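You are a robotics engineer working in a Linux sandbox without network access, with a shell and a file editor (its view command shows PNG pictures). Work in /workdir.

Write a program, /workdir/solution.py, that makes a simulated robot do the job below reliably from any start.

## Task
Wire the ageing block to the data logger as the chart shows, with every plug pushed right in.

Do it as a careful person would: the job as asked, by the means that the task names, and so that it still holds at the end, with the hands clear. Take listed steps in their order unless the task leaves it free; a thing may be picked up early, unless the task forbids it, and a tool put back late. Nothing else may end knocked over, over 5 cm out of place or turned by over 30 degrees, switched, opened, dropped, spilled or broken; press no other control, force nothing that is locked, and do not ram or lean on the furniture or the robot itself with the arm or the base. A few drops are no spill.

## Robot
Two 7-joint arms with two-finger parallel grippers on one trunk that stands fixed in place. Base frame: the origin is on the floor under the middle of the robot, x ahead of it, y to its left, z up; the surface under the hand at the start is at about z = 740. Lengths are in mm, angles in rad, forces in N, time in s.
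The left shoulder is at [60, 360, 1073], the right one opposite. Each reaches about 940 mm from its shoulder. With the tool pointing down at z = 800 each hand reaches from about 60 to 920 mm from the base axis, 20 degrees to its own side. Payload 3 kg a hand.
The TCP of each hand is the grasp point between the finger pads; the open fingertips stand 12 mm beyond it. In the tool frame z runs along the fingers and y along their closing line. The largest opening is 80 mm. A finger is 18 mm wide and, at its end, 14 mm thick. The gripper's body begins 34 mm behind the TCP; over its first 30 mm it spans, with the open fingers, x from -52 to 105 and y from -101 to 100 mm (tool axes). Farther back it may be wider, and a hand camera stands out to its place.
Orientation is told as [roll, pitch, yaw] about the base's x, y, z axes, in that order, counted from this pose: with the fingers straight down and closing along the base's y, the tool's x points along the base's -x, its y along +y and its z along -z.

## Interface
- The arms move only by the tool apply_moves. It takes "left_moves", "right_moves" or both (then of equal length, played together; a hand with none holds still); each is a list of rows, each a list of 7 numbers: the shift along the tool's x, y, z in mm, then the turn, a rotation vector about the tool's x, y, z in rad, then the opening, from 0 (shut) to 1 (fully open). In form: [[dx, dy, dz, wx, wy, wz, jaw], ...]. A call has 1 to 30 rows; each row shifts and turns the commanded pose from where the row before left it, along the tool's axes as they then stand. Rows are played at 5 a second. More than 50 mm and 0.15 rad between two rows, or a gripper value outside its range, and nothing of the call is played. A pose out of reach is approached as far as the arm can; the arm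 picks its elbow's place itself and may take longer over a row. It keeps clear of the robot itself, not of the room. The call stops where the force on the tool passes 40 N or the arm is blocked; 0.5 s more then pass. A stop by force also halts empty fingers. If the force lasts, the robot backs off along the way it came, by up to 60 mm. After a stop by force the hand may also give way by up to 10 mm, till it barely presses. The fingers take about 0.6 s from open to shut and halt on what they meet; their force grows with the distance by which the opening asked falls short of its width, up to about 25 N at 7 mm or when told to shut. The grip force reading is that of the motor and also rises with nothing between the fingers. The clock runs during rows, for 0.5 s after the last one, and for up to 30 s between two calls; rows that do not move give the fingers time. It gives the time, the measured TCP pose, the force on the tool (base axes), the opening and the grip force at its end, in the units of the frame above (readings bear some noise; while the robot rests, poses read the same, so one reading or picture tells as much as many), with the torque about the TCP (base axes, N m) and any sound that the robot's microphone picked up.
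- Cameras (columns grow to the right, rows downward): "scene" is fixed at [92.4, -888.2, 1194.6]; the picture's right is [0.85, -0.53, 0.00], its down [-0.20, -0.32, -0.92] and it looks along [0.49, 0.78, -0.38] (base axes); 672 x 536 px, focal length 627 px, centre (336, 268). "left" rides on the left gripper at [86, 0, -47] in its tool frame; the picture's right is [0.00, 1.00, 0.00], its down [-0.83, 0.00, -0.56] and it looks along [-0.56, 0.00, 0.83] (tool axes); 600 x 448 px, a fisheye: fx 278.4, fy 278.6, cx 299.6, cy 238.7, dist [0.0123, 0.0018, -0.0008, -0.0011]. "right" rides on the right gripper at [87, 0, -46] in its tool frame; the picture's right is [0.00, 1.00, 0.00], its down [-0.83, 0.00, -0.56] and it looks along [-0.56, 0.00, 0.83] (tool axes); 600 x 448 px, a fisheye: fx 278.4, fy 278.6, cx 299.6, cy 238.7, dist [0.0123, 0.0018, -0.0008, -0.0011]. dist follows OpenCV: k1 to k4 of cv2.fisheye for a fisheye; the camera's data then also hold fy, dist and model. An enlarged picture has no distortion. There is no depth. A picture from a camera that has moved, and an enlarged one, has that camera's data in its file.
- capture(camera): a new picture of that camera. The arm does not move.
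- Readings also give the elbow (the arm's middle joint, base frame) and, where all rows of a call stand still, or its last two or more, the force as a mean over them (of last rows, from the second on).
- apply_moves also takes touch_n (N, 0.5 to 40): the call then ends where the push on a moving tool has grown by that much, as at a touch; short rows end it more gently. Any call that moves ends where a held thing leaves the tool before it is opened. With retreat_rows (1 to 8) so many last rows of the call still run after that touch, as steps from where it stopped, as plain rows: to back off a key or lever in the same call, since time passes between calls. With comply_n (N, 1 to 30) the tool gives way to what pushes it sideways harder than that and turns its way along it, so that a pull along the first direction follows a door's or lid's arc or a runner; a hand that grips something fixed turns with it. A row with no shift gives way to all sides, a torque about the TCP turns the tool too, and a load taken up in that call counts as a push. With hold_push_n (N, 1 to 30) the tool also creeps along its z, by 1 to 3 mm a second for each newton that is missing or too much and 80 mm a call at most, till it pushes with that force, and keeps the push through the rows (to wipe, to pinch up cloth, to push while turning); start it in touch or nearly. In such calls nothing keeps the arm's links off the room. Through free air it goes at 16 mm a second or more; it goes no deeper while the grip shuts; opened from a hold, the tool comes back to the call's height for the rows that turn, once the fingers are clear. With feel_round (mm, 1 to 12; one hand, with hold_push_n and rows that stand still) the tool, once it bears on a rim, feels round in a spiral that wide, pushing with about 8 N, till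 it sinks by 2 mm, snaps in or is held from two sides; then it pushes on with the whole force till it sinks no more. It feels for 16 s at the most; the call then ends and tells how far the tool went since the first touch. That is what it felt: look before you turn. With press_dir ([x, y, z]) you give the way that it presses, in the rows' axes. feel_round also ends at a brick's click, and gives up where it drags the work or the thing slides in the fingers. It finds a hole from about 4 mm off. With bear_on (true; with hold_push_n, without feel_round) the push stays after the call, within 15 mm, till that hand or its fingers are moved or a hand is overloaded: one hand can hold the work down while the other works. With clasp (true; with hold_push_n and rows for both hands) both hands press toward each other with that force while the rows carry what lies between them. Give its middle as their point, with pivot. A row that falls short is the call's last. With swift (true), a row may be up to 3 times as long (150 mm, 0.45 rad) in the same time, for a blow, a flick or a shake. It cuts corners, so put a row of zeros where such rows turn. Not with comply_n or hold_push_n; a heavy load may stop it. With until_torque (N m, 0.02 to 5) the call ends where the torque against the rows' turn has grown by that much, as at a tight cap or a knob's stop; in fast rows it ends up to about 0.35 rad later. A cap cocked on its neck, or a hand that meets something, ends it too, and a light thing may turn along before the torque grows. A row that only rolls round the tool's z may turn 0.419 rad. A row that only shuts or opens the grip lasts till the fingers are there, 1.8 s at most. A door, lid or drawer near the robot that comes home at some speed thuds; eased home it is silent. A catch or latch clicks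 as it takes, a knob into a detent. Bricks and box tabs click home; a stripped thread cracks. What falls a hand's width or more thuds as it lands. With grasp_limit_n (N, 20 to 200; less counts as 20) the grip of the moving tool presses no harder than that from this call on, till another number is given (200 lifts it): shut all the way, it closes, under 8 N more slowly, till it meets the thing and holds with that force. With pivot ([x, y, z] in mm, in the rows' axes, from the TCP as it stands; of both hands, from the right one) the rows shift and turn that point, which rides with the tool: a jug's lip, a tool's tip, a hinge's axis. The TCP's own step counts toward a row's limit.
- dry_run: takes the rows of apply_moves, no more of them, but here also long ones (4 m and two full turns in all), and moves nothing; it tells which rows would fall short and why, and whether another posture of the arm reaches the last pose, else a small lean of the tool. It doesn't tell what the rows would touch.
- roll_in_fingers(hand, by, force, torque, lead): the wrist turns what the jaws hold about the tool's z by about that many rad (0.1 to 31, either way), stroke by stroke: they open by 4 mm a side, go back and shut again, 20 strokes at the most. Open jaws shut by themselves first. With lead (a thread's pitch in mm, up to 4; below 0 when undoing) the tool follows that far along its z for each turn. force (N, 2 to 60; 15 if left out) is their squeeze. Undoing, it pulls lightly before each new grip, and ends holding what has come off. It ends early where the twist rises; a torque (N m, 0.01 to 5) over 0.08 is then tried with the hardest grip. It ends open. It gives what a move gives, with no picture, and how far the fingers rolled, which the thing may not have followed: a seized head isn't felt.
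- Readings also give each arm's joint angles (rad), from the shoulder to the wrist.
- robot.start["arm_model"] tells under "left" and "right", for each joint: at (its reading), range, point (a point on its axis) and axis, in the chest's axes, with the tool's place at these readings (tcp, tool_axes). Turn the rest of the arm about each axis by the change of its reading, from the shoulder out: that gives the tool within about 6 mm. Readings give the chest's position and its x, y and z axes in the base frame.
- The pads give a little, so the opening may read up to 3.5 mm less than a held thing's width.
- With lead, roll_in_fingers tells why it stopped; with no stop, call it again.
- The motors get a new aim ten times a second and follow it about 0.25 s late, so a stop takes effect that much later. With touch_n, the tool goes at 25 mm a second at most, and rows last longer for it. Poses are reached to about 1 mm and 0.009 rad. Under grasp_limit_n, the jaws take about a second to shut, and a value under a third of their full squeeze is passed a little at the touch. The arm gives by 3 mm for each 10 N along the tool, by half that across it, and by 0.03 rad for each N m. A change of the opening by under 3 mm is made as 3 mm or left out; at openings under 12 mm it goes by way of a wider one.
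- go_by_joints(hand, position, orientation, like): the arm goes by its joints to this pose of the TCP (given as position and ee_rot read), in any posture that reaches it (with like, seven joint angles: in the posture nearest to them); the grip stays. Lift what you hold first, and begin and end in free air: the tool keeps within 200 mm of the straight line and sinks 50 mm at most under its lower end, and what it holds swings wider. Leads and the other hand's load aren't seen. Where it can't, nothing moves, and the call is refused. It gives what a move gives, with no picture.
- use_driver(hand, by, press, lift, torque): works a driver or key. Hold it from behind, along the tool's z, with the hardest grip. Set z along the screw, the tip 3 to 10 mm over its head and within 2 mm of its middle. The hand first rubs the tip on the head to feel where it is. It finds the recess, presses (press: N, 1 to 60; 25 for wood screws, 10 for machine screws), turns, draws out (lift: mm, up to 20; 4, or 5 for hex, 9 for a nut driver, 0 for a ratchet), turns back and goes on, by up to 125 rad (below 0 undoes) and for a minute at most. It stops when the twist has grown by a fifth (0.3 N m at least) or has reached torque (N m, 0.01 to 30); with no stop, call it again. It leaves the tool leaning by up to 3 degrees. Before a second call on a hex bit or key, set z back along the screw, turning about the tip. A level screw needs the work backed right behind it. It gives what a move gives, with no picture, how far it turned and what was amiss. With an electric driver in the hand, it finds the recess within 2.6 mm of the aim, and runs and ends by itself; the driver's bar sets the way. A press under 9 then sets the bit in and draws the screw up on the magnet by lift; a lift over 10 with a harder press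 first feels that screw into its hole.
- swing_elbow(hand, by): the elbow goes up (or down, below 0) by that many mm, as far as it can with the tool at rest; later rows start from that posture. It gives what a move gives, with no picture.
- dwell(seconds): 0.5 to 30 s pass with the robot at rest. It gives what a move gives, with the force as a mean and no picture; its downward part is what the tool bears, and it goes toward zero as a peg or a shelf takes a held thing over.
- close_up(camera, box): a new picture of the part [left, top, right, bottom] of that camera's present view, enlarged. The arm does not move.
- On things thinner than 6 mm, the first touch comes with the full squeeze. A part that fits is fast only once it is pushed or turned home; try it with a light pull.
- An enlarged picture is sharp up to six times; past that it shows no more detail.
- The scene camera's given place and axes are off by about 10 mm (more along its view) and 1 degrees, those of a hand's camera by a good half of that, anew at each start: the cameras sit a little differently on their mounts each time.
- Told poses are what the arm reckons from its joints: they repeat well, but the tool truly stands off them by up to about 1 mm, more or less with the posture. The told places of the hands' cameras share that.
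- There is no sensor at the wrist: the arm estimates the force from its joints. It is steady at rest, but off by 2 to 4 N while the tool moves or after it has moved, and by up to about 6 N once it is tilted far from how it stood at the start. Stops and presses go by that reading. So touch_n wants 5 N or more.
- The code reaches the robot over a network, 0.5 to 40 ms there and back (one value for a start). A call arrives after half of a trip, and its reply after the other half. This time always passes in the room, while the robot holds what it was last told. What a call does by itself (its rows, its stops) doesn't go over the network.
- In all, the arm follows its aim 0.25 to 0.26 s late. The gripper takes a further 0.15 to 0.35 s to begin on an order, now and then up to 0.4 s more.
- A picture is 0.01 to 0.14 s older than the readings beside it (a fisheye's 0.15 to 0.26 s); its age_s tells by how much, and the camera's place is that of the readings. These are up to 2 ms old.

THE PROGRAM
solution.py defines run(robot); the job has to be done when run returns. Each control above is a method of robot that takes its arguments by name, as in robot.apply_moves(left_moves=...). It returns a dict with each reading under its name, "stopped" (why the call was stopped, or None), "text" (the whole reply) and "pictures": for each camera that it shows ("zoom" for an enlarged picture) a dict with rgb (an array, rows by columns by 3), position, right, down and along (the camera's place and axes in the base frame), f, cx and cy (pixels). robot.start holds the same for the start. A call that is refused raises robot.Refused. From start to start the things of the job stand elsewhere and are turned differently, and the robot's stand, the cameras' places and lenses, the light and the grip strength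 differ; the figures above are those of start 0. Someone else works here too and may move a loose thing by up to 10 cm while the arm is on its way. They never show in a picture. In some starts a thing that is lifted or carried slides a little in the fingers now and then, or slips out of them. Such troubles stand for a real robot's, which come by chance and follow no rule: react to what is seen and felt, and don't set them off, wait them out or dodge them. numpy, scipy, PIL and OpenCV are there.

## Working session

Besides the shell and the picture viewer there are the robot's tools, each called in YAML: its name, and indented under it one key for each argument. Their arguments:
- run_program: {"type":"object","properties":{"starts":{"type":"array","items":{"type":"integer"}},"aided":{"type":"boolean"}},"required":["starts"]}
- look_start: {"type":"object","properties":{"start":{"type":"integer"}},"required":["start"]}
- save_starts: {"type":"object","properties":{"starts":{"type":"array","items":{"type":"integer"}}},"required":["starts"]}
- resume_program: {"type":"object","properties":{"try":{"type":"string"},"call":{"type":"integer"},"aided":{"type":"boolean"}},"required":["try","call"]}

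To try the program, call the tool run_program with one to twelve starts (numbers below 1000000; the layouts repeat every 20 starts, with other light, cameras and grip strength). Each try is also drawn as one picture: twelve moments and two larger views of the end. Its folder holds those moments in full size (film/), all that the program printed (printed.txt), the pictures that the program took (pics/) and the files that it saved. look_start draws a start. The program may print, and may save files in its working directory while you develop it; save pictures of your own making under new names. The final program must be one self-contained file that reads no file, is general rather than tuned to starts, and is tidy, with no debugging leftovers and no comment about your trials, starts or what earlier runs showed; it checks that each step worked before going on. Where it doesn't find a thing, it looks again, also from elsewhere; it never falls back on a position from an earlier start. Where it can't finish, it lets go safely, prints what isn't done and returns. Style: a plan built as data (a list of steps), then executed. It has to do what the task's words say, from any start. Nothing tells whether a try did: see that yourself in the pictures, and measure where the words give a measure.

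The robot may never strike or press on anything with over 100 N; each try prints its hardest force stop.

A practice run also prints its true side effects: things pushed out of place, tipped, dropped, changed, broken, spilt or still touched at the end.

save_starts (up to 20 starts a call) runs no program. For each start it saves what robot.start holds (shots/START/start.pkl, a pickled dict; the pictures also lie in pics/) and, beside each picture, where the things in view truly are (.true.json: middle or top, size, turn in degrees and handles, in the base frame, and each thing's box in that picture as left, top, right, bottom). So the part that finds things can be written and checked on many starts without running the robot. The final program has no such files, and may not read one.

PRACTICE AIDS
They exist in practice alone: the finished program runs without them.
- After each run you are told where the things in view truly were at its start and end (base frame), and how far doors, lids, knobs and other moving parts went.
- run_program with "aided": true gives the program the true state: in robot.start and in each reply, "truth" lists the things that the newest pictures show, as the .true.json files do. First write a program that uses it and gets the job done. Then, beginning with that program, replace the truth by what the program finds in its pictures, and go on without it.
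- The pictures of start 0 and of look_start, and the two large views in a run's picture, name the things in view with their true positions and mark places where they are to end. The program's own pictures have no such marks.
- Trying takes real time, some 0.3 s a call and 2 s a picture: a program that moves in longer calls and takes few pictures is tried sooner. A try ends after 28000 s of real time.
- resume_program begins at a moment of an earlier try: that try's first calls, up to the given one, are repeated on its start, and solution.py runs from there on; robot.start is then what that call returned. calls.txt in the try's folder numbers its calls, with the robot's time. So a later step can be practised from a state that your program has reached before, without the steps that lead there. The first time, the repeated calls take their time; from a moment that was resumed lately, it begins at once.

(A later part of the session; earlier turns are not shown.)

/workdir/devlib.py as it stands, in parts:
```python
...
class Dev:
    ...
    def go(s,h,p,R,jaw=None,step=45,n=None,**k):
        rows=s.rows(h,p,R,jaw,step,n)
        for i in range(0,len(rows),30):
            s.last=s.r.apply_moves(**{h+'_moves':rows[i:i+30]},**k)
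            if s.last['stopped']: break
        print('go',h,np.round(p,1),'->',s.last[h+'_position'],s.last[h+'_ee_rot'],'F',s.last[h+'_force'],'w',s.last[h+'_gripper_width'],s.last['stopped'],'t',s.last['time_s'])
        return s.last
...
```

run_program:
  starts: [0,1,2,3,4,5,6,7,8,9]
  aided: true

```text
start 0: the program ran to its end; ended at 20 s after 23 calls; force stops 0; side effects: none; picture: runs/008_start0/film.png
truly, at the start (base frame, mm): red lead middle [504.0, -344.0, 742.0]; red plug middle [645.0, -335.0, 746.0], turned -97.0 degrees; red plug middle [639.0, -384.0, 746.0], turned -97.0 degrees; yellow lead middle [457.0, 398.0, 742.0]; yellow plug middle [597.0, 382.0, 746.0], turned -107.0 degrees; yellow plug middle [583.0, 334.0, 746.0], turned -107.0 degrees; green lead middle [561.0, -12.0, 742.0]; green plug middle [545.0, -156.0, 746.0], turned 151.0 degrees; green plug middle [502.0, -131.0, 746.0], turned 151.0 degrees; blue lead middle [442.0, 282.0, 742.0]; blue plug middle [581.0, 261.0, 746.0], turned -109.0 degrees; blue plug middle [565.0, 214.0, 746.0], turned -109.0 degrees; black lead middle [530.0, -558.0, 742.0]; black plug middle [638.0, -467.0, 746.0], turned -60.0 degrees; black plug middle [663.0, -510.0, 746.0], turned -60.0 degrees; ageing block middle [654.0, 49.0, 800.0], turned -89.0 degrees
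truly, at the end (base frame, mm): red lead middle [504.0, -344.0, 742.0]; red plug middle [645.0, -335.0, 746.0], turned -97.0 degrees; red plug middle [639.0, -384.0, 746.0], turned -97.0 degrees; yellow lead middle [457.0, 398.0, 742.0]; yellow plug middle [597.0, 382.0, 746.0], turned -107.0 degrees; yellow plug middle [583.0, 334.0, 746.0], turned -107.0 degrees; green lead middle [561.0, -12.0, 742.0]; green plug middle [545.0, -156.0, 746.0], turned 151.0 degrees; green plug middle [502.0, -131.0, 746.0], turned 151.0 degrees; blue lead middle [442.0, 282.0, 742.0]; blue plug middle [581.0, 261.0, 746.0], turned -109.0 degrees; blue plug middle [565.0, 214.0, 746.0], turned -109.0 degrees; black lead middle [530.0, -558.0, 742.0]; black plug middle [638.0, -467.0, 746.0], turned -60.0 degrees; black plug middle [663.0, -510.0, 746.0], turned -60.0 degrees; ageing block middle [654.0, 49.0, 800.0], turned -89.0 degrees
go left [ 380  380 1020] -> [379.8, 380.7, 1019.8] [-0.003, -0.002, -0.002] F [0.7, -1.2, 0.9] w 80.1 None t 2.3
go right [ 380 -380 1020] -> [379.3, -379.7, 1019.9] [0.003, -0.004, 0.002] F [2.2, 0.7, 0.1] w 80.1 None t 3.2
go left [ 480  380 1000] -> [479.3, 380.0, 999.8] [-0.003, -0.082, -0.002] F [-0.2, -1.7, 1.4] w 80.1 None t 4.3
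go right [ 480 -380 1000] -> [480.1, -380.1, 999.6] [0.0, -0.083, 0.002] F [1.9, -0.5, -0.6] w 80.1 None t 6.7
go left [ 350  480 1020] -> [349.8, 479.7, 1020.6] [0.0, -0.003, -0.001] F [0.8, -1.6, 0.1] w 80.1 None t 9.0
go right [420 -20 950] -> [421.1, -20.3, 949.2] [-0.007, -0.522, -0.003] F [2.9, -1.2, -0.1] w 80.1 None t 11.5
go right [ 430  -20 1050] -> [429.4, -20.5, 1050.9] [0.009, -0.876, 0.0] F [3.2, -1.8, -0.4] w 80.1 None t 13.7
go right [ 470 -180  900] -> [469.5, -180.3, 899.0] [0.0, -0.258, -0.005] F [1.5, 0.3, 0.0] w 80.1 None t 16.5
go right [470 100 900] -> [469.7, 99.7, 899.6] [-0.005, -0.258, 0.0] F [1.7, -0.8, -1.0] w 80.1 None t 19.5

start 1: the program ran to its end; ended at 24 s after 23 calls; force stops 0; side effects: none; picture: runs/008_start1/film.png
truly, at the start (base frame, mm): red lead middle [716.0, -344.0, 742.0]; red plug middle [854.0, -314.0, 746.0], turned -88.0 degrees; red plug middle [856.0, -364.0, 746.0], turned -88.0 degrees; yellow lead middle [587.0, 423.0, 742.0]; yellow plug middle [725.0, 394.0, 746.0], turned -112.0 degrees; yellow plug middle [706.0, 347.0, 746.0], turned -112.0 degrees; green lead middle [595.0, -128.0, 742.0]; green plug middle [583.0, -269.0, 746.0], turned 165.0 degrees; green plug middle [534.0, -256.0, 746.0], turned 165.0 degrees; blue lead middle [695.0, 302.0, 742.0]; blue plug middle [834.0, 275.0, 746.0], turned -111.0 degrees; blue plug middle [815.0, 228.0, 746.0], turned -112.0 degrees; black lead middle [620.0, -512.0, 742.0]; black plug middle [754.0, -466.0, 746.0], turned -81.0 degrees; black plug middle [762.0, -515.0, 746.0], turned -81.0 degrees; data logger middle [746.0, -190.0, 790.0], turned -93.0 degrees
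truly, at the end (base frame, mm): red lead middle [716.0, -344.0, 742.0]; yellow lead middle [587.0, 423.0, 742.0]; yellow plug middle [725.0, 394.0, 746.0], turned -112.0 degrees; yellow plug middle [706.0, 347.0, 746.0], turned -112.0 degrees; green lead middle [595.0, -128.0, 742.0]; green plug middle [583.0, -269.0, 746.0], turned 165.0 degrees; green plug middle [534.0, -256.0, 746.0], turned 165.0 degrees; blue lead middle [695.0, 302.0, 742.0]; blue plug middle [834.0, 275.0, 746.0], turned -111.0 degrees; blue plug middle [815.0, 228.0, 746.0], turned -112.0 degrees; black lead middle [620.0, -512.0, 742.0]; black plug middle [754.0, -466.0, 746.0], turned -81.0 degrees; black plug middle [762.0, -515.0, 746.0], turned -81.0 degrees; ageing block middle [807.0, 50.0, 800.0], turned -89.0 degrees; data logger middle [746.0, -190.0, 790.0], turned -93.0 degrees
go left [ 380  380 1020] -> [379.2, 380.0, 1019.2] [-0.003, 0.0, 0.0] F [0.2, -0.7, -0.1] w 80.1 None t 1.9
go right [ 380 -380 1020] -> [380.5, -379.6, 1019.6] [0.0, 0.0, 0.0] F [-0.2, -0.6, -1.2] w 80.1 None t 4.0
go left [ 480  380 1000] -> [480.8, 379.4, 1001.0] [-0.002, -0.087, 0.002] F [-0.2, -0.3, 0.6] w 80.1 None t 5.1
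go right [ 480 -380 1000] -> [479.6, -380.3, 1000.8] [0.002, -0.086, 0.0] F [1.2, -1.2, -2.2] w 80.1 None t 8.0
go left [ 350  480 1020] -> [350.2, 480.0, 1020.0] [-0.005, -0.005, 0.0] F [0.3, 0.0, 0.1] w 80.1 None t 10.3
go right [420 -20 950] -> [420.7, -19.4, 947.9] [-0.007, -0.524, 0.002] F [0.8, -1.6, 0.7] w 80.1 None t 13.4
go right [ 430  -20 1050] -> [429.6, -20.7, 1050.4] [0.0, -0.872, 0.004] F [-0.4, -2.0, -0.2] w 80.1 None t 15.7
go right [ 470 -180  900] -> [470.8, -178.9, 900.5] [0.002, -0.265, -0.007] F [0.9, -2.1, -0.2] w 80.1 None t 19.0
go right [470 100 900] -> [468.3, 98.3, 899.1] [0.002, -0.266, 0.001] F [0.2, -2.2, -0.6] w 80.1 None t 22.7

start 2: the program ran to its end; ended at 22 s after 23 calls; force stops 0; side effects: none; picture: runs/008_start2/film.png
truly, at the start (base frame, mm): red lead middle [437.0, -249.0, 742.0]; red plug middle [581.0, -262.0, 746.0], turned -125.0 degrees; red plug middle [552.0, -303.0, 746.0], turned -125.0 degrees; yellow lead middle [635.0, 318.0, 742.0]; yellow plug middle [772.0, 317.0, 746.0], turned -94.0 degrees; yellow plug middle [769.0, 267.0, 746.0], turned -94.0 degrees; green lead middle [524.0, -84.0, 742.0]; green plug middle [506.0, -224.0, 746.0], turned 162.0 degrees; green plug middle [458.0, -209.0, 746.0], turned 162.0 degrees; blue lead middle [470.0, 187.0, 742.0]; blue plug middle [569.0, 287.0, 746.0], turned -55.0 degrees; blue plug middle [598.0, 246.0, 746.0], turned -55.0 degrees; black lead middle [561.0, -359.0, 742.0]; black plug middle [704.0, -354.0, 746.0], turned -105.0 degrees; black plug middle [692.0, -402.0, 746.0], turned -105.0 degrees; ageing block middle [737.0, 106.0, 800.0], turned -81.0 degrees
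truly, at the end (base frame, mm): red lead middle [437.0, -249.0, 742.0]; red plug middle [581.0, -262.0, 746.0], turned -125.0 degrees; red plug middle [552.0, -303.0, 746.0], turned -125.0 degrees; yellow lead middle [635.0, 318.0, 742.0]; yellow plug middle [772.0, 317.0, 746.0], turned -94.0 degrees; yellow plug middle [769.0, 267.0, 746.0], turned -94.0 degrees; green lead middle [524.0, -84.0, 742.0]; green plug middle [506.0, -224.0, 746.0], turned 162.0 degrees; green plug middle [458.0, -209.0, 746.0], turned 162.0 degrees; blue lead middle [470.0, 187.0, 742.0]; blue plug middle [569.0, 287.0, 746.0], turned -55.0 degrees; blue plug middle [598.0, 246.0, 746.0], turned -55.0 degrees; black lead middle [561.0, -359.0, 742.0]; black plug middle [704.0, -354.0, 746.0], turned -105.0 degrees; black plug middle [692.0, -402.0, 746.0], turned -105.0 degrees; ageing block middle [737.0, 106.0, 800.0], turned -81.0 degrees
go left [ 380  380 1020] -> [380.1, 379.9, 1020.0] [-0.003, -0.002, -0.004] F [1.4, 0.4, -0.2] w 79.9 None t 2.1
go right [ 380 -380 1020] -> [379.6, -379.7, 1019.9] [0.002, -0.002, 0.002] F [1.7, 0.8, -0.5] w 79.9 None t 3.5
go left [ 480  380 1000] -> [479.9, 380.1, 1000.5] [0.002, -0.085, 0.005] F [-0.5, 0.2, 0.3] w 79.9 None t 4.6
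go right [ 480 -380 1000] -> [479.7, -380.3, 1000.6] [0.002, -0.087, 0.002] F [1.0, 0.1, 0.6] w 79.9 None t 7.5
go left [ 350  480 1020] -> [350.5, 480.6, 1019.6] [-0.002, -0.007, -0.005] F [-1.1, 0.3, -0.9] w 79.9 None t 9.8
go right [420 -20 950] -> [421.6, -20.9, 949.5] [0.0, -0.524, -0.002] F [-0.2, 0.7, 1.2] w 79.9 None t 12.9
go right [ 430  -20 1050] -> [429.4, -20.3, 1050.8] [-0.002, -0.88, 0.0] F [0.9, 0.4, 0.0] w 79.9 None t 15.2
go right [ 470 -180  900] -> [469.5, -180.2, 898.6] [0.002, -0.26, 0.0] F [0.9, 0.9, -0.9] w 79.9 None t 18.0
go right [470 100 900] -> [469.7, 100.5, 900.2] [-0.002, -0.26, 0.0] F [1.2, -0.5, -0.7] w 79.9 None t 21.1

start 3: the program ran to its end; ended at 21 s after 23 calls; force stops 0; side effects: none; picture: runs/008_start3/film.png
truly, at the start (base frame, mm): red lead middle [457.0, -334.0, 742.0]; red plug middle [594.0, -292.0, 746.0], turned -77.0 degrees; red plug middle [595.0, -332.0, 746.0], turned -84.0 degrees; yellow lead middle [508.0, 483.0, 742.0]; yellow plug middle [639.0, 430.0, 746.0], turned -122.0 degrees; yellow plug middle [612.0, 388.0, 746.0], turned -122.0 degrees; green lead middle [461.0, 48.0, 742.0]; green plug middle [491.0, -90.0, 746.0], turned -178.0 degrees; green plug middle [441.0, -92.0, 746.0], turned -178.0 degrees; blue lead middle [572.0, 200.0, 742.0]; blue plug middle [674.0, 298.0, 746.0], turned -56.0 degrees; blue plug middle [702.0, 256.0, 746.0], turned -57.0 degrees; black lead middle [585.0, -395.0, 742.0]; black plug middle [720.0, -356.0, 746.0], turned -84.0 degrees; black plug middle [726.0, -406.0, 746.0], turned -87.0 degrees; ageing block middle [690.0, 104.0, 800.0], turned -94.0 degrees
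truly, at the end (base frame, mm): red lead middle [457.0, -334.0, 742.0]; red plug middle [594.0, -292.0, 746.0], turned -77.0 degrees; red plug middle [595.0, -332.0, 746.0], turned -84.0 degrees; yellow lead middle [508.0, 483.0, 742.0]; yellow plug middle [639.0, 430.0, 746.0], turned -122.0 degrees; yellow plug middle [612.0, 388.0, 746.0], turned -122.0 degrees; green lead middle [461.0, 48.0, 742.0]; green plug middle [491.0, -90.0, 746.0], turned -178.0 degrees; green plug middle [441.0, -92.0, 746.0], turned -178.0 degrees; blue lead middle [572.0, 200.0, 742.0]; blue plug middle [674.0, 298.0, 746.0], turned -56.0 degrees; blue plug middle [702.0, 256.0, 746.0], turned -57.0 degrees; black lead middle [585.0, -395.0, 742.0]; black plug middle [720.0, -356.0, 746.0], turned -84.0 degrees; black plug middle [726.0, -406.0, 746.0], turned -87.0 degrees; ageing block middle [690.0, 104.0, 800.0], turned -94.0 degrees
go left [ 380  380 1020] -> [379.1, 380.0, 1019.8] [-0.004, -0.002, -0.001] F [1.3, 0.7, 1.0] w 79.9 None t 1.6
go right [ 380 -380 1020] -> [379.4, -379.8, 1019.8] [0.004, -0.002, 0.0] F [0.4, 0.1, 0.7] w 79.9 None t 3.1
go left [ 480  380 1000] -> [479.8, 380.0, 999.7] [0.007, -0.085, -0.002] F [-0.4, 0.6, 1.0] w 79.9 None t 4.4
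go right [ 480 -380 1000] -> [480.1, -380.3, 1000.0] [0.003, -0.081, 0.002] F [0.9, -0.8, 1.1] w 79.9 None t 6.6
go left [ 350  480 1020] -> [349.9, 480.6, 1019.5] [-0.01, -0.005, -0.002] F [0.4, 0.2, 0.3] w 79.9 None t 9.0
go right [420 -20 950] -> [419.7, -20.1, 948.5] [-0.007, -0.529, 0.0] F [-1.2, -0.5, 0.6] w 79.9 None t 11.5
go right [ 430  -20 1050] -> [430.6, -20.6, 1049.8] [0.002, -0.869, 0.005] F [-0.5, 2.3, -2.1] w 79.9 None t 13.7
go right [ 470 -180  900] -> [469.2, -180.0, 899.7] [0.0, -0.262, -0.007] F [0.0, 1.2, -1.1] w 79.9 None t 16.7
go right [470 100 900] -> [469.7, 100.0, 900.9] [-0.002, -0.262, 0.0] F [0.3, -1.4, -0.5] w 79.9 None t 19.7

start 4: the program ran to its end; ended at 21 s after 23 calls; force stops 0; side effects: none; picture: runs/008_start4/film.png
truly, at the start (base frame, mm): red lead middle [654.0, -289.0, 742.0]; red plug middle [798.0, -296.0, 746.0], turned -110.0 degrees; red plug middle [781.0, -343.0, 746.0], turned -110.0 degrees; yellow lead middle [601.0, 388.0, 742.0]; yellow plug middle [731.0, 442.0, 746.0], turned -78.0 degrees; yellow plug middle [742.0, 393.0, 746.0], turned -78.0 degrees; green lead middle [567.0, -2.0, 742.0]; green plug middle [555.0, -146.0, 746.0], turned 155.0 degrees; green plug middle [510.0, -125.0, 746.0], turned 155.0 degrees; blue lead middle [457.0, 242.0, 742.0]; blue plug middle [576.0, 318.0, 746.0], turned -67.0 degrees; blue plug middle [595.0, 272.0, 746.0], turned -67.0 degrees; black lead middle [523.0, -399.0, 742.0]; black plug middle [663.0, -413.0, 746.0], turned -106.0 degrees; black plug middle [650.0, -461.0, 746.0], turned -106.0 degrees; ageing block middle [657.0, 105.0, 800.0], turned -80.0 degrees
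truly, at the end (base frame, mm): red lead middle [654.0, -289.0, 742.0]; red plug middle [798.0, -296.0, 746.0], turned -110.0 degrees; red plug middle [781.0, -343.0, 746.0], turned -110.0 degrees; yellow lead middle [601.0, 388.0, 742.0]; yellow plug middle [731.0, 442.0, 746.0], turned -78.0 degrees; yellow plug middle [742.0, 393.0, 746.0], turned -78.0 degrees; green lead middle [567.0, -2.0, 742.0]; green plug middle [555.0, -146.0, 746.0], turned 155.0 degrees; green plug middle [510.0, -125.0, 746.0], turned 155.0 degrees; blue lead middle [457.0, 242.0, 742.0]; blue plug middle [576.0, 318.0, 746.0], turned -67.0 degrees; blue plug middle [595.0, 272.0, 746.0], turned -67.0 degrees; black lead middle [523.0, -399.0, 742.0]; black plug middle [663.0, -413.0, 746.0], turned -106.0 degrees; black plug middle [650.0, -461.0, 746.0], turned -106.0 degrees; ageing block middle [657.0, 105.0, 800.0], turned -80.0 degrees
go left [ 380  380 1020] -> [379.2, 379.5, 1019.5] [-0.004, -0.002, 0.0] F [1.5, -0.3, -2.6] w 80.0 None t 1.8
go right [ 380 -380 1020] -> [379.5, -379.6, 1019.3] [0.003, -0.002, 0.002] F [0.2, -0.1, 0.4] w 80.0 None t 3.1
go left [ 480  380 1000] -> [480.6, 380.3, 1000.6] [-0.002, -0.087, -0.002] F [-1.9, 1.7, -0.8] w 80.0 None t 4.2
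go right [ 480 -380 1000] -> [480.3, -380.5, 1000.6] [0.0, -0.084, 0.0] F [-0.4, -0.5, -0.1] w 80.0 None t 6.4
go left [ 350  480 1020] -> [349.5, 479.7, 1019.5] [0.0, -0.003, 0.002] F [0.2, 2.2, -2.3] w 80.0 None t 8.8
go right [420 -20 950] -> [419.7, -19.6, 949.6] [-0.005, -0.527, 0.004] F [0.8, -1.1, 0.3] w 80.0 None t 11.2
go right [ 430  -20 1050] -> [430.0, -20.7, 1050.5] [0.012, -0.869, -0.012] F [0.1, 0.0, 0.6] w 80.0 None t 13.5
go right [ 470 -180  900] -> [471.2, -181.7, 899.7] [-0.007, -0.264, 0.007] F [0.4, 0.3, 0.6] w 80.0 None t 16.2
go right [470 100 900] -> [470.9, 100.3, 901.1] [0.005, -0.262, -0.002] F [-0.4, -1.6, 0.2] w 80.0 None t 20.0

start 5: the program ran to its end; ended at 20 s after 23 calls; force stops 0; side effects: none; picture: runs/008_start5/film.png
truly, at the start (base frame, mm): red lead middle [621.0, -279.0, 742.0]; red plug middle [762.0, -275.0, 746.0], turned -98.0 degrees; red plug middle [755.0, -324.0, 746.0], turned -98.0 degrees; yellow lead middle [482.0, 355.0, 744.0]; yellow plug middle [583.0, 452.0, 746.0], turned -55.0 degrees; yellow plug middle [613.0, 411.0, 746.0], turned -55.0 degrees; green lead middle [554.0, -36.0, 742.0]; green plug middle [492.0, -163.0, 746.0], turned 144.0 degrees; green plug middle [452.0, -133.0, 746.0], turned 144.0 degrees; blue lead middle [440.0, 358.0, 743.0]; blue plug middle [573.0, 312.0, 747.0], turned -119.0 degrees; blue plug middle [552.0, 271.0, 746.0], turned -121.0 degrees; black lead middle [486.0, -324.0, 742.0]; black plug middle [627.0, -321.0, 746.0], turned -99.0 degrees; black plug middle [619.0, -371.0, 746.0], turned -99.0 degrees; ageing block middle [693.0, 152.0, 800.0], turned -93.0 degrees
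truly, at the end (base frame, mm): red lead middle [621.0, -279.0, 742.0]; red plug middle [762.0, -275.0, 746.0], turned -98.0 degrees; red plug middle [755.0, -324.0, 746.0], turned -98.0 degrees; yellow lead middle [482.0, 355.0, 744.0]; yellow plug middle [583.0, 452.0, 746.0], turned -55.0 degrees; yellow plug middle [613.0, 411.0, 746.0], turned -55.0 degrees; green lead middle [554.0, -36.0, 742.0]; green plug middle [492.0, -163.0, 746.0], turned 144.0 degrees; green plug middle [452.0, -133.0, 746.0], turned 144.0 degrees; blue lead middle [440.0, 358.0, 743.0]; blue plug middle [573.0, 312.0, 747.0], turned -119.0 degrees; blue plug middle [552.0, 271.0, 746.0], turned -121.0 degrees; black lead middle [486.0, -324.0, 742.0]; black plug middle [627.0, -321.0, 746.0], turned -99.0 degrees; black plug middle [619.0, -371.0, 746.0], turned -99.0 degrees; ageing block middle [693.0, 152.0, 800.0], turned -93.0 degrees
go left [ 380  380 1020] -> [379.8, 379.3, 1019.0] [-0.003, -0.004, 0.0] F [-0.2, -1.1, -1.1] w 80.0 None t 1.7
go right [ 380 -380 1020] -> [379.4, -379.4, 1020.3] [0.002, -0.003, -0.002] F [0.5, -2.0, 0.1] w 80.0 None t 3.4
go left [ 480  380 1000] -> [479.9, 380.3, 999.8] [0.0, -0.087, -0.004] F [-2.8, 0.7, -0.2] w 80.0 None t 4.5
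go right [ 480 -380 1000] -> [480.1, -379.8, 999.6] [-0.002, -0.08, 0.0] F [0.0, -1.7, -0.7] w 80.0 None t 6.7
go left [ 350  480 1020] -> [350.3, 479.4, 1020.1] [-0.002, 0.005, 0.002] F [1.3, -0.5, -0.1] w 80.0 None t 9.0
go right [420 -20 950] -> [420.0, -20.2, 950.4] [-0.002, -0.522, 0.0] F [0.7, -0.7, 0.4] w 80.0 None t 11.5
go right [ 430  -20 1050] -> [430.1, -20.7, 1049.6] [0.004, -0.875, 0.0] F [-0.6, -0.8, 0.7] w 80.0 None t 13.7
go right [ 470 -180  900] -> [469.3, -179.7, 899.8] [-0.002, -0.264, 0.002] F [-0.1, -1.9, -0.7] w 80.0 None t 16.4
go right [470 100 900] -> [470.9, 100.2, 900.6] [-0.003, -0.26, -0.004] F [1.1, -1.6, -0.5] w 80.0 None t 19.4

start 6: the program ran to its end; ended at 21 s after 23 calls; force stops 0; side effects: none; picture: runs/008_start6/film.png
truly, at the start (base frame, mm): red lead middle [548.0, -290.0, 742.0]; red plug middle [682.0, -245.0, 746.0], turned -82.0 degrees; red plug middle [689.0, -295.0, 746.0], turned -82.0 degrees; yellow lead middle [523.0, 515.0, 742.0]; yellow plug middle [662.0, 493.0, 746.0], turned -110.0 degrees; yellow plug middle [646.0, 445.0, 746.0], turned -110.0 degrees; green lead middle [605.0, 32.0, 742.0]; green plug middle [555.0, -100.0, 746.0], turned 149.0 degrees; green plug middle [512.0, -75.0, 746.0], turned 149.0 degrees; blue lead middle [604.0, 355.0, 742.0]; blue plug middle [745.0, 345.0, 746.0], turned -104.0 degrees; blue plug middle [733.0, 297.0, 746.0], turned -104.0 degrees; black lead middle [697.0, -363.0, 742.0]; black plug middle [789.0, -256.0, 746.0], turned -51.0 degrees; black plug middle [821.0, -295.0, 746.0], turned -51.0 degrees; ageing block middle [729.0, 148.0, 800.0], turned -84.0 degrees
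truly, at the end (base frame, mm): red lead middle [548.0, -290.0, 742.0]; red plug middle [682.0, -245.0, 746.0], turned -82.0 degrees; red plug middle [689.0, -295.0, 746.0], turned -82.0 degrees; yellow lead middle [523.0, 515.0, 742.0]; yellow plug middle [662.0, 493.0, 746.0], turned -110.0 degrees; yellow plug middle [646.0, 445.0, 746.0], turned -110.0 degrees; green lead middle [605.0, 32.0, 742.0]; green plug middle [555.0, -100.0, 746.0], turned 149.0 degrees; green plug middle [512.0, -75.0, 746.0], turned 149.0 degrees; blue lead middle [604.0, 355.0, 742.0]; blue plug middle [745.0, 345.0, 746.0], turned -104.0 degrees; blue plug middle [733.0, 297.0, 746.0], turned -104.0 degrees; black lead middle [697.0, -363.0, 742.0]; black plug middle [789.0, -256.0, 746.0], turned -51.0 degrees; black plug middle [821.0, -295.0, 746.0], turned -51.0 degrees; ageing block middle [729.0, 148.0, 800.0], turned -84.0 degrees
go left [ 380  380 1020] -> [379.5, 379.7, 1019.6] [-0.003, -0.004, -0.002] F [0.5, -0.4, 0.7] w 79.9 None t 1.6
go right [ 380 -380 1020] -> [379.7, -379.6, 1020.1] [0.002, -0.005, 0.001] F [-0.3, 0.1, 2.0] w 79.9 None t 3.2
go left [ 480  380 1000] -> [479.8, 380.7, 1000.9] [0.0, -0.084, 0.0] F [-1.0, 0.9, 1.1] w 79.9 None t 4.4
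go right [ 480 -380 1000] -> [480.5, -380.7, 1000.1] [0.0, -0.08, 0.0] F [-1.4, -1.6, 1.3] w 79.9 None t 6.5
go left [ 350  480 1020] -> [351.1, 480.2, 1020.4] [0.0, 0.0, 0.0] F [0.1, 1.5, 1.1] w 79.9 None t 9.6
go right [420 -20 950] -> [420.4, -19.7, 949.5] [-0.003, -0.522, 0.0] F [0.3, -0.4, 1.4] w 79.9 None t 12.0
go right [ 430  -20 1050] -> [430.9, -20.8, 1050.6] [0.002, -0.869, 0.002] F [-0.6, -0.1, 2.8] w 79.9 None t 14.2
go right [ 470 -180  900] -> [469.1, -179.1, 899.4] [0.005, -0.274, 0.0] F [-1.6, 0.8, 3.0] w 79.9 None t 16.8
go right [470 100 900] -> [471.9, 99.0, 899.3] [0.0, -0.26, -0.007] F [-0.4, -0.8, 1.0] w 79.9 None t 20.5

start 7: the program ran to its end; ended at 22 s after 23 calls; force stops 0; side effects: none; picture: runs/008_start7/film.png
truly, at the start (base frame, mm): red lead middle [594.0, -300.0, 742.0]; red plug middle [726.0, -249.0, 746.0], turned -79.0 degrees; red plug middle [735.0, -298.0, 746.0], turned -79.0 degrees; yellow lead middle [452.0, 292.0, 740.0]; yellow plug middle [590.0, 322.0, 746.0], turned -88.0 degrees; yellow plug middle [591.0, 272.0, 746.0], turned -88.0 degrees; green lead middle [612.0, 82.0, 742.0]; green plug middle [551.0, -46.0, 746.0], turned 145.0 degrees; green plug middle [510.0, -17.0, 746.0], turned 144.0 degrees; blue lead middle [666.0, 309.0, 748.0]; blue plug middle [797.0, 357.0, 746.0], turned -80.0 degrees; blue plug middle [806.0, 307.0, 746.0], turned -80.0 degrees; black lead middle [728.0, -462.0, 742.0]; black plug middle [828.0, -361.0, 746.0], turned -55.0 degrees; black plug middle [857.0, -402.0, 746.0], turned -55.0 degrees; ageing block middle [729.0, 155.0, 800.0], turned -91.0 degrees
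truly, at the end (base frame, mm): red lead middle [594.0, -300.0, 742.0]; red plug middle [726.0, -249.0, 746.0], turned -79.0 degrees; red plug middle [735.0, -298.0, 746.0], turned -79.0 degrees; yellow lead middle [452.0, 292.0, 740.0]; yellow plug middle [590.0, 322.0, 746.0], turned -88.0 degrees; yellow plug middle [591.0, 272.0, 746.0], turned -88.0 degrees; green lead middle [612.0, 82.0, 742.0]; green plug middle [551.0, -46.0, 746.0], turned 145.0 degrees; green plug middle [510.0, -17.0, 746.0], turned 144.0 degrees; blue lead middle [666.0, 309.0, 748.0]; blue plug middle [797.0, 357.0, 746.0], turned -80.0 degrees; blue plug middle [806.0, 307.0, 746.0], turned -80.0 degrees; black lead middle [728.0, -462.0, 742.0]; black plug middle [828.0, -361.0, 746.0], turned -55.0 degrees; black plug middle [857.0, -402.0, 746.0], turned -55.0 degrees; ageing block middle [729.0, 155.0, 800.0], turned -91.0 degrees
go left [ 380  380 1020] -> [379.8, 380.2, 1018.7] [-0.002, -0.004, 0.0] F [-1.2, -1.6, 0.3] w 80.0 None t 1.8
go right [ 380 -380 1020] -> [379.2, -379.6, 1019.2] [0.005, -0.004, -0.002] F [-0.2, 1.4, -0.5] w 80.0 None t 3.7
go left [ 480  380 1000] -> [479.1, 380.4, 1000.5] [0.0, -0.084, 0.002] F [0.4, -0.2, 1.3] w 80.0 None t 4.8
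go right [ 480 -380 1000] -> [480.6, -379.9, 999.8] [0.0, -0.078, 0.005] F [-1.0, 1.1, -1.7] w 80.0 None t 6.9
go left [ 350  480 1020] -> [350.1, 479.5, 1019.9] [0.002, -0.007, -0.005] F [0.2, -0.8, 1.0] w 80.0 None t 9.3
go right [420 -20 950] -> [420.7, -19.6, 949.7] [-0.004, -0.53, 0.0] F [-1.0, 0.2, 0.9] w 80.0 None t 11.7
go right [ 430  -20 1050] -> [429.9, -20.1, 1050.4] [0.009, -0.871, -0.005] F [-2.3, 1.0, 0.9] w 80.0 None t 14.0
go right [ 470 -180  900] -> [470.6, -180.5, 900.6] [-0.002, -0.262, 0.002] F [-1.0, 0.2, -1.4] w 80.0 None t 17.4
go right [470 100 900] -> [470.6, 99.0, 899.8] [-0.002, -0.262, -0.003] F [0.1, -0.1, 0.2] w 80.0 None t 21.1

start 8: the program ran to its end; ended at 26 s after 23 calls; force stops 0; side effects: none; picture: runs/008_start8/film.png
truly, at the start (base frame, mm): red lead middle [638.0, -279.0, 744.0]; red plug middle [778.0, -246.0, 746.0], turned -91.0 degrees; red plug middle [775.0, -297.0, 746.0], turned -87.0 degrees; yellow lead middle [610.0, 454.0, 742.0]; yellow plug middle [750.0, 463.0, 746.0], turned -96.0 degrees; yellow plug middle [745.0, 414.0, 746.0], turned -96.0 degrees; green lead middle [581.0, 149.0, 742.0]; green plug middle [606.0, 6.0, 746.0], turned -177.0 degrees; green plug middle [557.0, 16.0, 746.0], turned -179.0 degrees; blue lead middle [537.0, 227.0, 743.0]; blue plug middle [672.0, 260.0, 746.0], turned -95.0 degrees; blue plug middle [679.0, 204.0, 747.0], turned -82.0 degrees; black lead middle [565.0, -283.0, 744.0]; black plug middle [698.0, -328.0, 747.0], turned -119.0 degrees; black plug middle [676.0, -369.0, 746.0], turned -120.0 degrees; data logger middle [787.0, -101.0, 790.0], turned -88.0 degrees
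truly, at the end (base frame, mm): red lead middle [638.0, -279.0, 744.0]; red plug middle [778.0, -246.0, 746.0], turned -91.0 degrees; red plug middle [775.0, -297.0, 746.0], turned -87.0 degrees; yellow lead middle [610.0, 454.0, 742.0]; yellow plug middle [750.0, 463.0, 746.0], turned -96.0 degrees; yellow plug middle [745.0, 414.0, 746.0], turned -96.0 degrees; green lead middle [581.0, 149.0, 742.0]; green plug middle [606.0, 6.0, 746.0], turned -177.0 degrees; green plug middle [557.0, 16.0, 746.0], turned -179.0 degrees; blue lead middle [537.0, 227.0, 743.0]; blue plug middle [672.0, 260.0, 746.0], turned -95.0 degrees; blue plug middle [679.0, 204.0, 747.0], turned -82.0 degrees; black lead middle [565.0, -283.0, 744.0]; black plug middle [698.0, -328.0, 747.0], turned -119.0 degrees; black plug middle [676.0, -369.0, 746.0], turned -120.0 degrees; ageing block middle [808.0, 150.0, 800.0], turned -77.0 degrees
go left [ 380  380 1020] -> [380.3, 379.8, 1019.8] [0.0, 0.0, 0.0] F [-1.0, 1.3, 0.1] w 80.0 None t 2.5
go right [ 380 -380 1020] -> [380.5, -380.5, 1020.0] [0.0, 0.0, 0.0] F [0.3, -0.7, -0.2] w 80.0 None t 5.2
go left [ 480  380 1000] -> [479.0, 380.6, 1000.1] [0.0, -0.082, 0.0] F [-0.4, 0.7, 0.4] w 80.0 None t 7.1
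go right [ 480 -380 1000] -> [478.4, -380.7, 999.8] [0.002, -0.086, 0.0] F [-0.2, -1.9, 0.6] w 80.0 None t 10.0
go left [ 350  480 1020] -> [351.2, 479.5, 1019.2] [0.002, -0.005, -0.004] F [-0.8, -0.4, 1.1] w 80.0 None t 13.1
go right [420 -20 950] -> [421.5, -20.0, 949.5] [0.0, -0.527, 0.0] F [0.6, -1.0, 0.5] w 80.0 None t 16.2
go right [ 430  -20 1050] -> [430.1, -20.0, 1049.4] [0.005, -0.871, 0.0] F [1.0, -0.5, -0.5] w 80.0 None t 18.5
go right [ 470 -180  900] -> [469.7, -180.6, 900.3] [-0.004, -0.26, -0.005] F [0.5, -0.5, -1.0] w 80.0 None t 21.4
go right [470 100 900] -> [469.1, 100.2, 900.2] [-0.004, -0.262, -0.002] F [1.1, -1.4, 0.8] w 80.0 None t 24.5

start 9: the program ran to its end; ended at 22 s after 23 calls; force stops 0; side effects: none; picture: runs/008_start9/film.png
truly, at the start (base frame, mm): red lead middle [663.0, -335.0, 742.0]; red plug middle [804.0, -323.0, 746.0], turned -96.0 degrees; red plug middle [799.0, -373.0, 746.0], turned -96.0 degrees; yellow lead middle [565.0, 365.0, 742.0]; yellow plug middle [692.0, 426.0, 746.0], turned -74.0 degrees; yellow plug middle [705.0, 378.0, 746.0], turned -75.0 degrees; green lead middle [588.0, 28.0, 742.0]; green plug middle [618.0, -110.0, 746.0], turned -178.0 degrees; green plug middle [568.0, -111.0, 746.0], turned -178.0 degrees; blue lead middle [463.0, 257.0, 741.0]; blue plug middle [591.0, 317.0, 746.0], turned -75.0 degrees; blue plug middle [604.0, 268.0, 746.0], turned -75.0 degrees; black lead middle [457.0, -395.0, 741.0]; black plug middle [597.0, -375.0, 746.0], turned -92.0 degrees; black plug middle [595.0, -425.0, 746.0], turned -92.0 degrees; ageing block middle [751.0, 95.0, 800.0], turned -84.0 degrees
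truly, at the end (base frame, mm): red lead middle [663.0, -335.0, 742.0]; red plug middle [804.0, -323.0, 746.0], turned -96.0 degrees; red plug middle [799.0, -373.0, 746.0], turned -96.0 degrees; yellow lead middle [565.0, 365.0, 742.0]; yellow plug middle [692.0, 426.0, 746.0], turned -74.0 degrees; yellow plug middle [705.0, 378.0, 746.0], turned -75.0 degrees; green lead middle [588.0, 28.0, 742.0]; green plug middle [618.0, -110.0, 746.0], turned -178.0 degrees; green plug middle [568.0, -111.0, 746.0], turned -178.0 degrees; blue lead middle [463.0, 257.0, 741.0]; blue plug middle [591.0, 317.0, 746.0], turned -75.0 degrees; blue plug middle [604.0, 268.0, 746.0], turned -75.0 degrees; black lead middle [457.0, -395.0, 741.0]; black plug middle [597.0, -375.0, 746.0], turned -92.0 degrees; black plug middle [595.0, -425.0, 746.0], turned -92.0 degrees; ageing block middle [751.0, 95.0, 800.0], turned -84.0 degrees
go left [ 380  380 1020] -> [379.7, 379.4, 1019.8] [-0.003, 0.0, -0.002] F [1.1, 0.1, -0.7] w 80.1 None t 1.9
go right [ 380 -380 1020] -> [379.9, -380.1, 1019.7] [0.004, -0.002, 0.002] F [1.0, -0.1, -0.9] w 80.1 None t 3.6
go left [ 480  380 1000] -> [480.5, 380.2, 1000.3] [-0.004, -0.082, 0.004] F [-0.1, -1.3, 1.0] w 80.1 None t 4.8
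go right [ 480 -380 1000] -> [480.2, -379.5, 1000.3] [-0.003, -0.085, 0.0] F [0.5, -1.2, 0.4] w 80.1 None t 6.9
go left [ 350  480 1020] -> [349.9, 479.4, 1019.8] [-0.002, -0.007, -0.004] F [0.3, -0.6, 2.5] w 80.1 None t 9.2
go right [420 -20 950] -> [419.1, -20.2, 950.6] [-0.002, -0.524, 0.0] F [0.7, -0.6, 0.0] w 80.1 None t 11.6
go right [ 430  -20 1050] -> [431.1, -20.8, 1050.5] [0.009, -0.865, -0.002] F [1.1, -0.7, 0.8] w 80.1 None t 13.8
go right [ 470 -180  900] -> [470.1, -179.4, 901.3] [-0.002, -0.269, -0.007] F [0.3, -0.1, -0.9] w 80.1 None t 17.1
go right [470 100 900] -> [469.4, 98.1, 899.6] [-0.004, -0.26, 0.007] F [0.4, -0.4, 0.1] w 80.1 None t 20.8
```

```bash
cd /workdir; sed -i "s/        print('go',h,/        print(file=open('log.txt','a'),*('go',h,/; s/'t',s.last\['time_s'\])/'t',s.last['time_s']))/" devlib.py; grep -n "log.txt" devlib.py | cut -c1-80; python3 -c "import devlib"
```

```text
27:        print(file=open('log.txt','a'),*('go',h,np.round(p,1),'->',s.last[h+'
```

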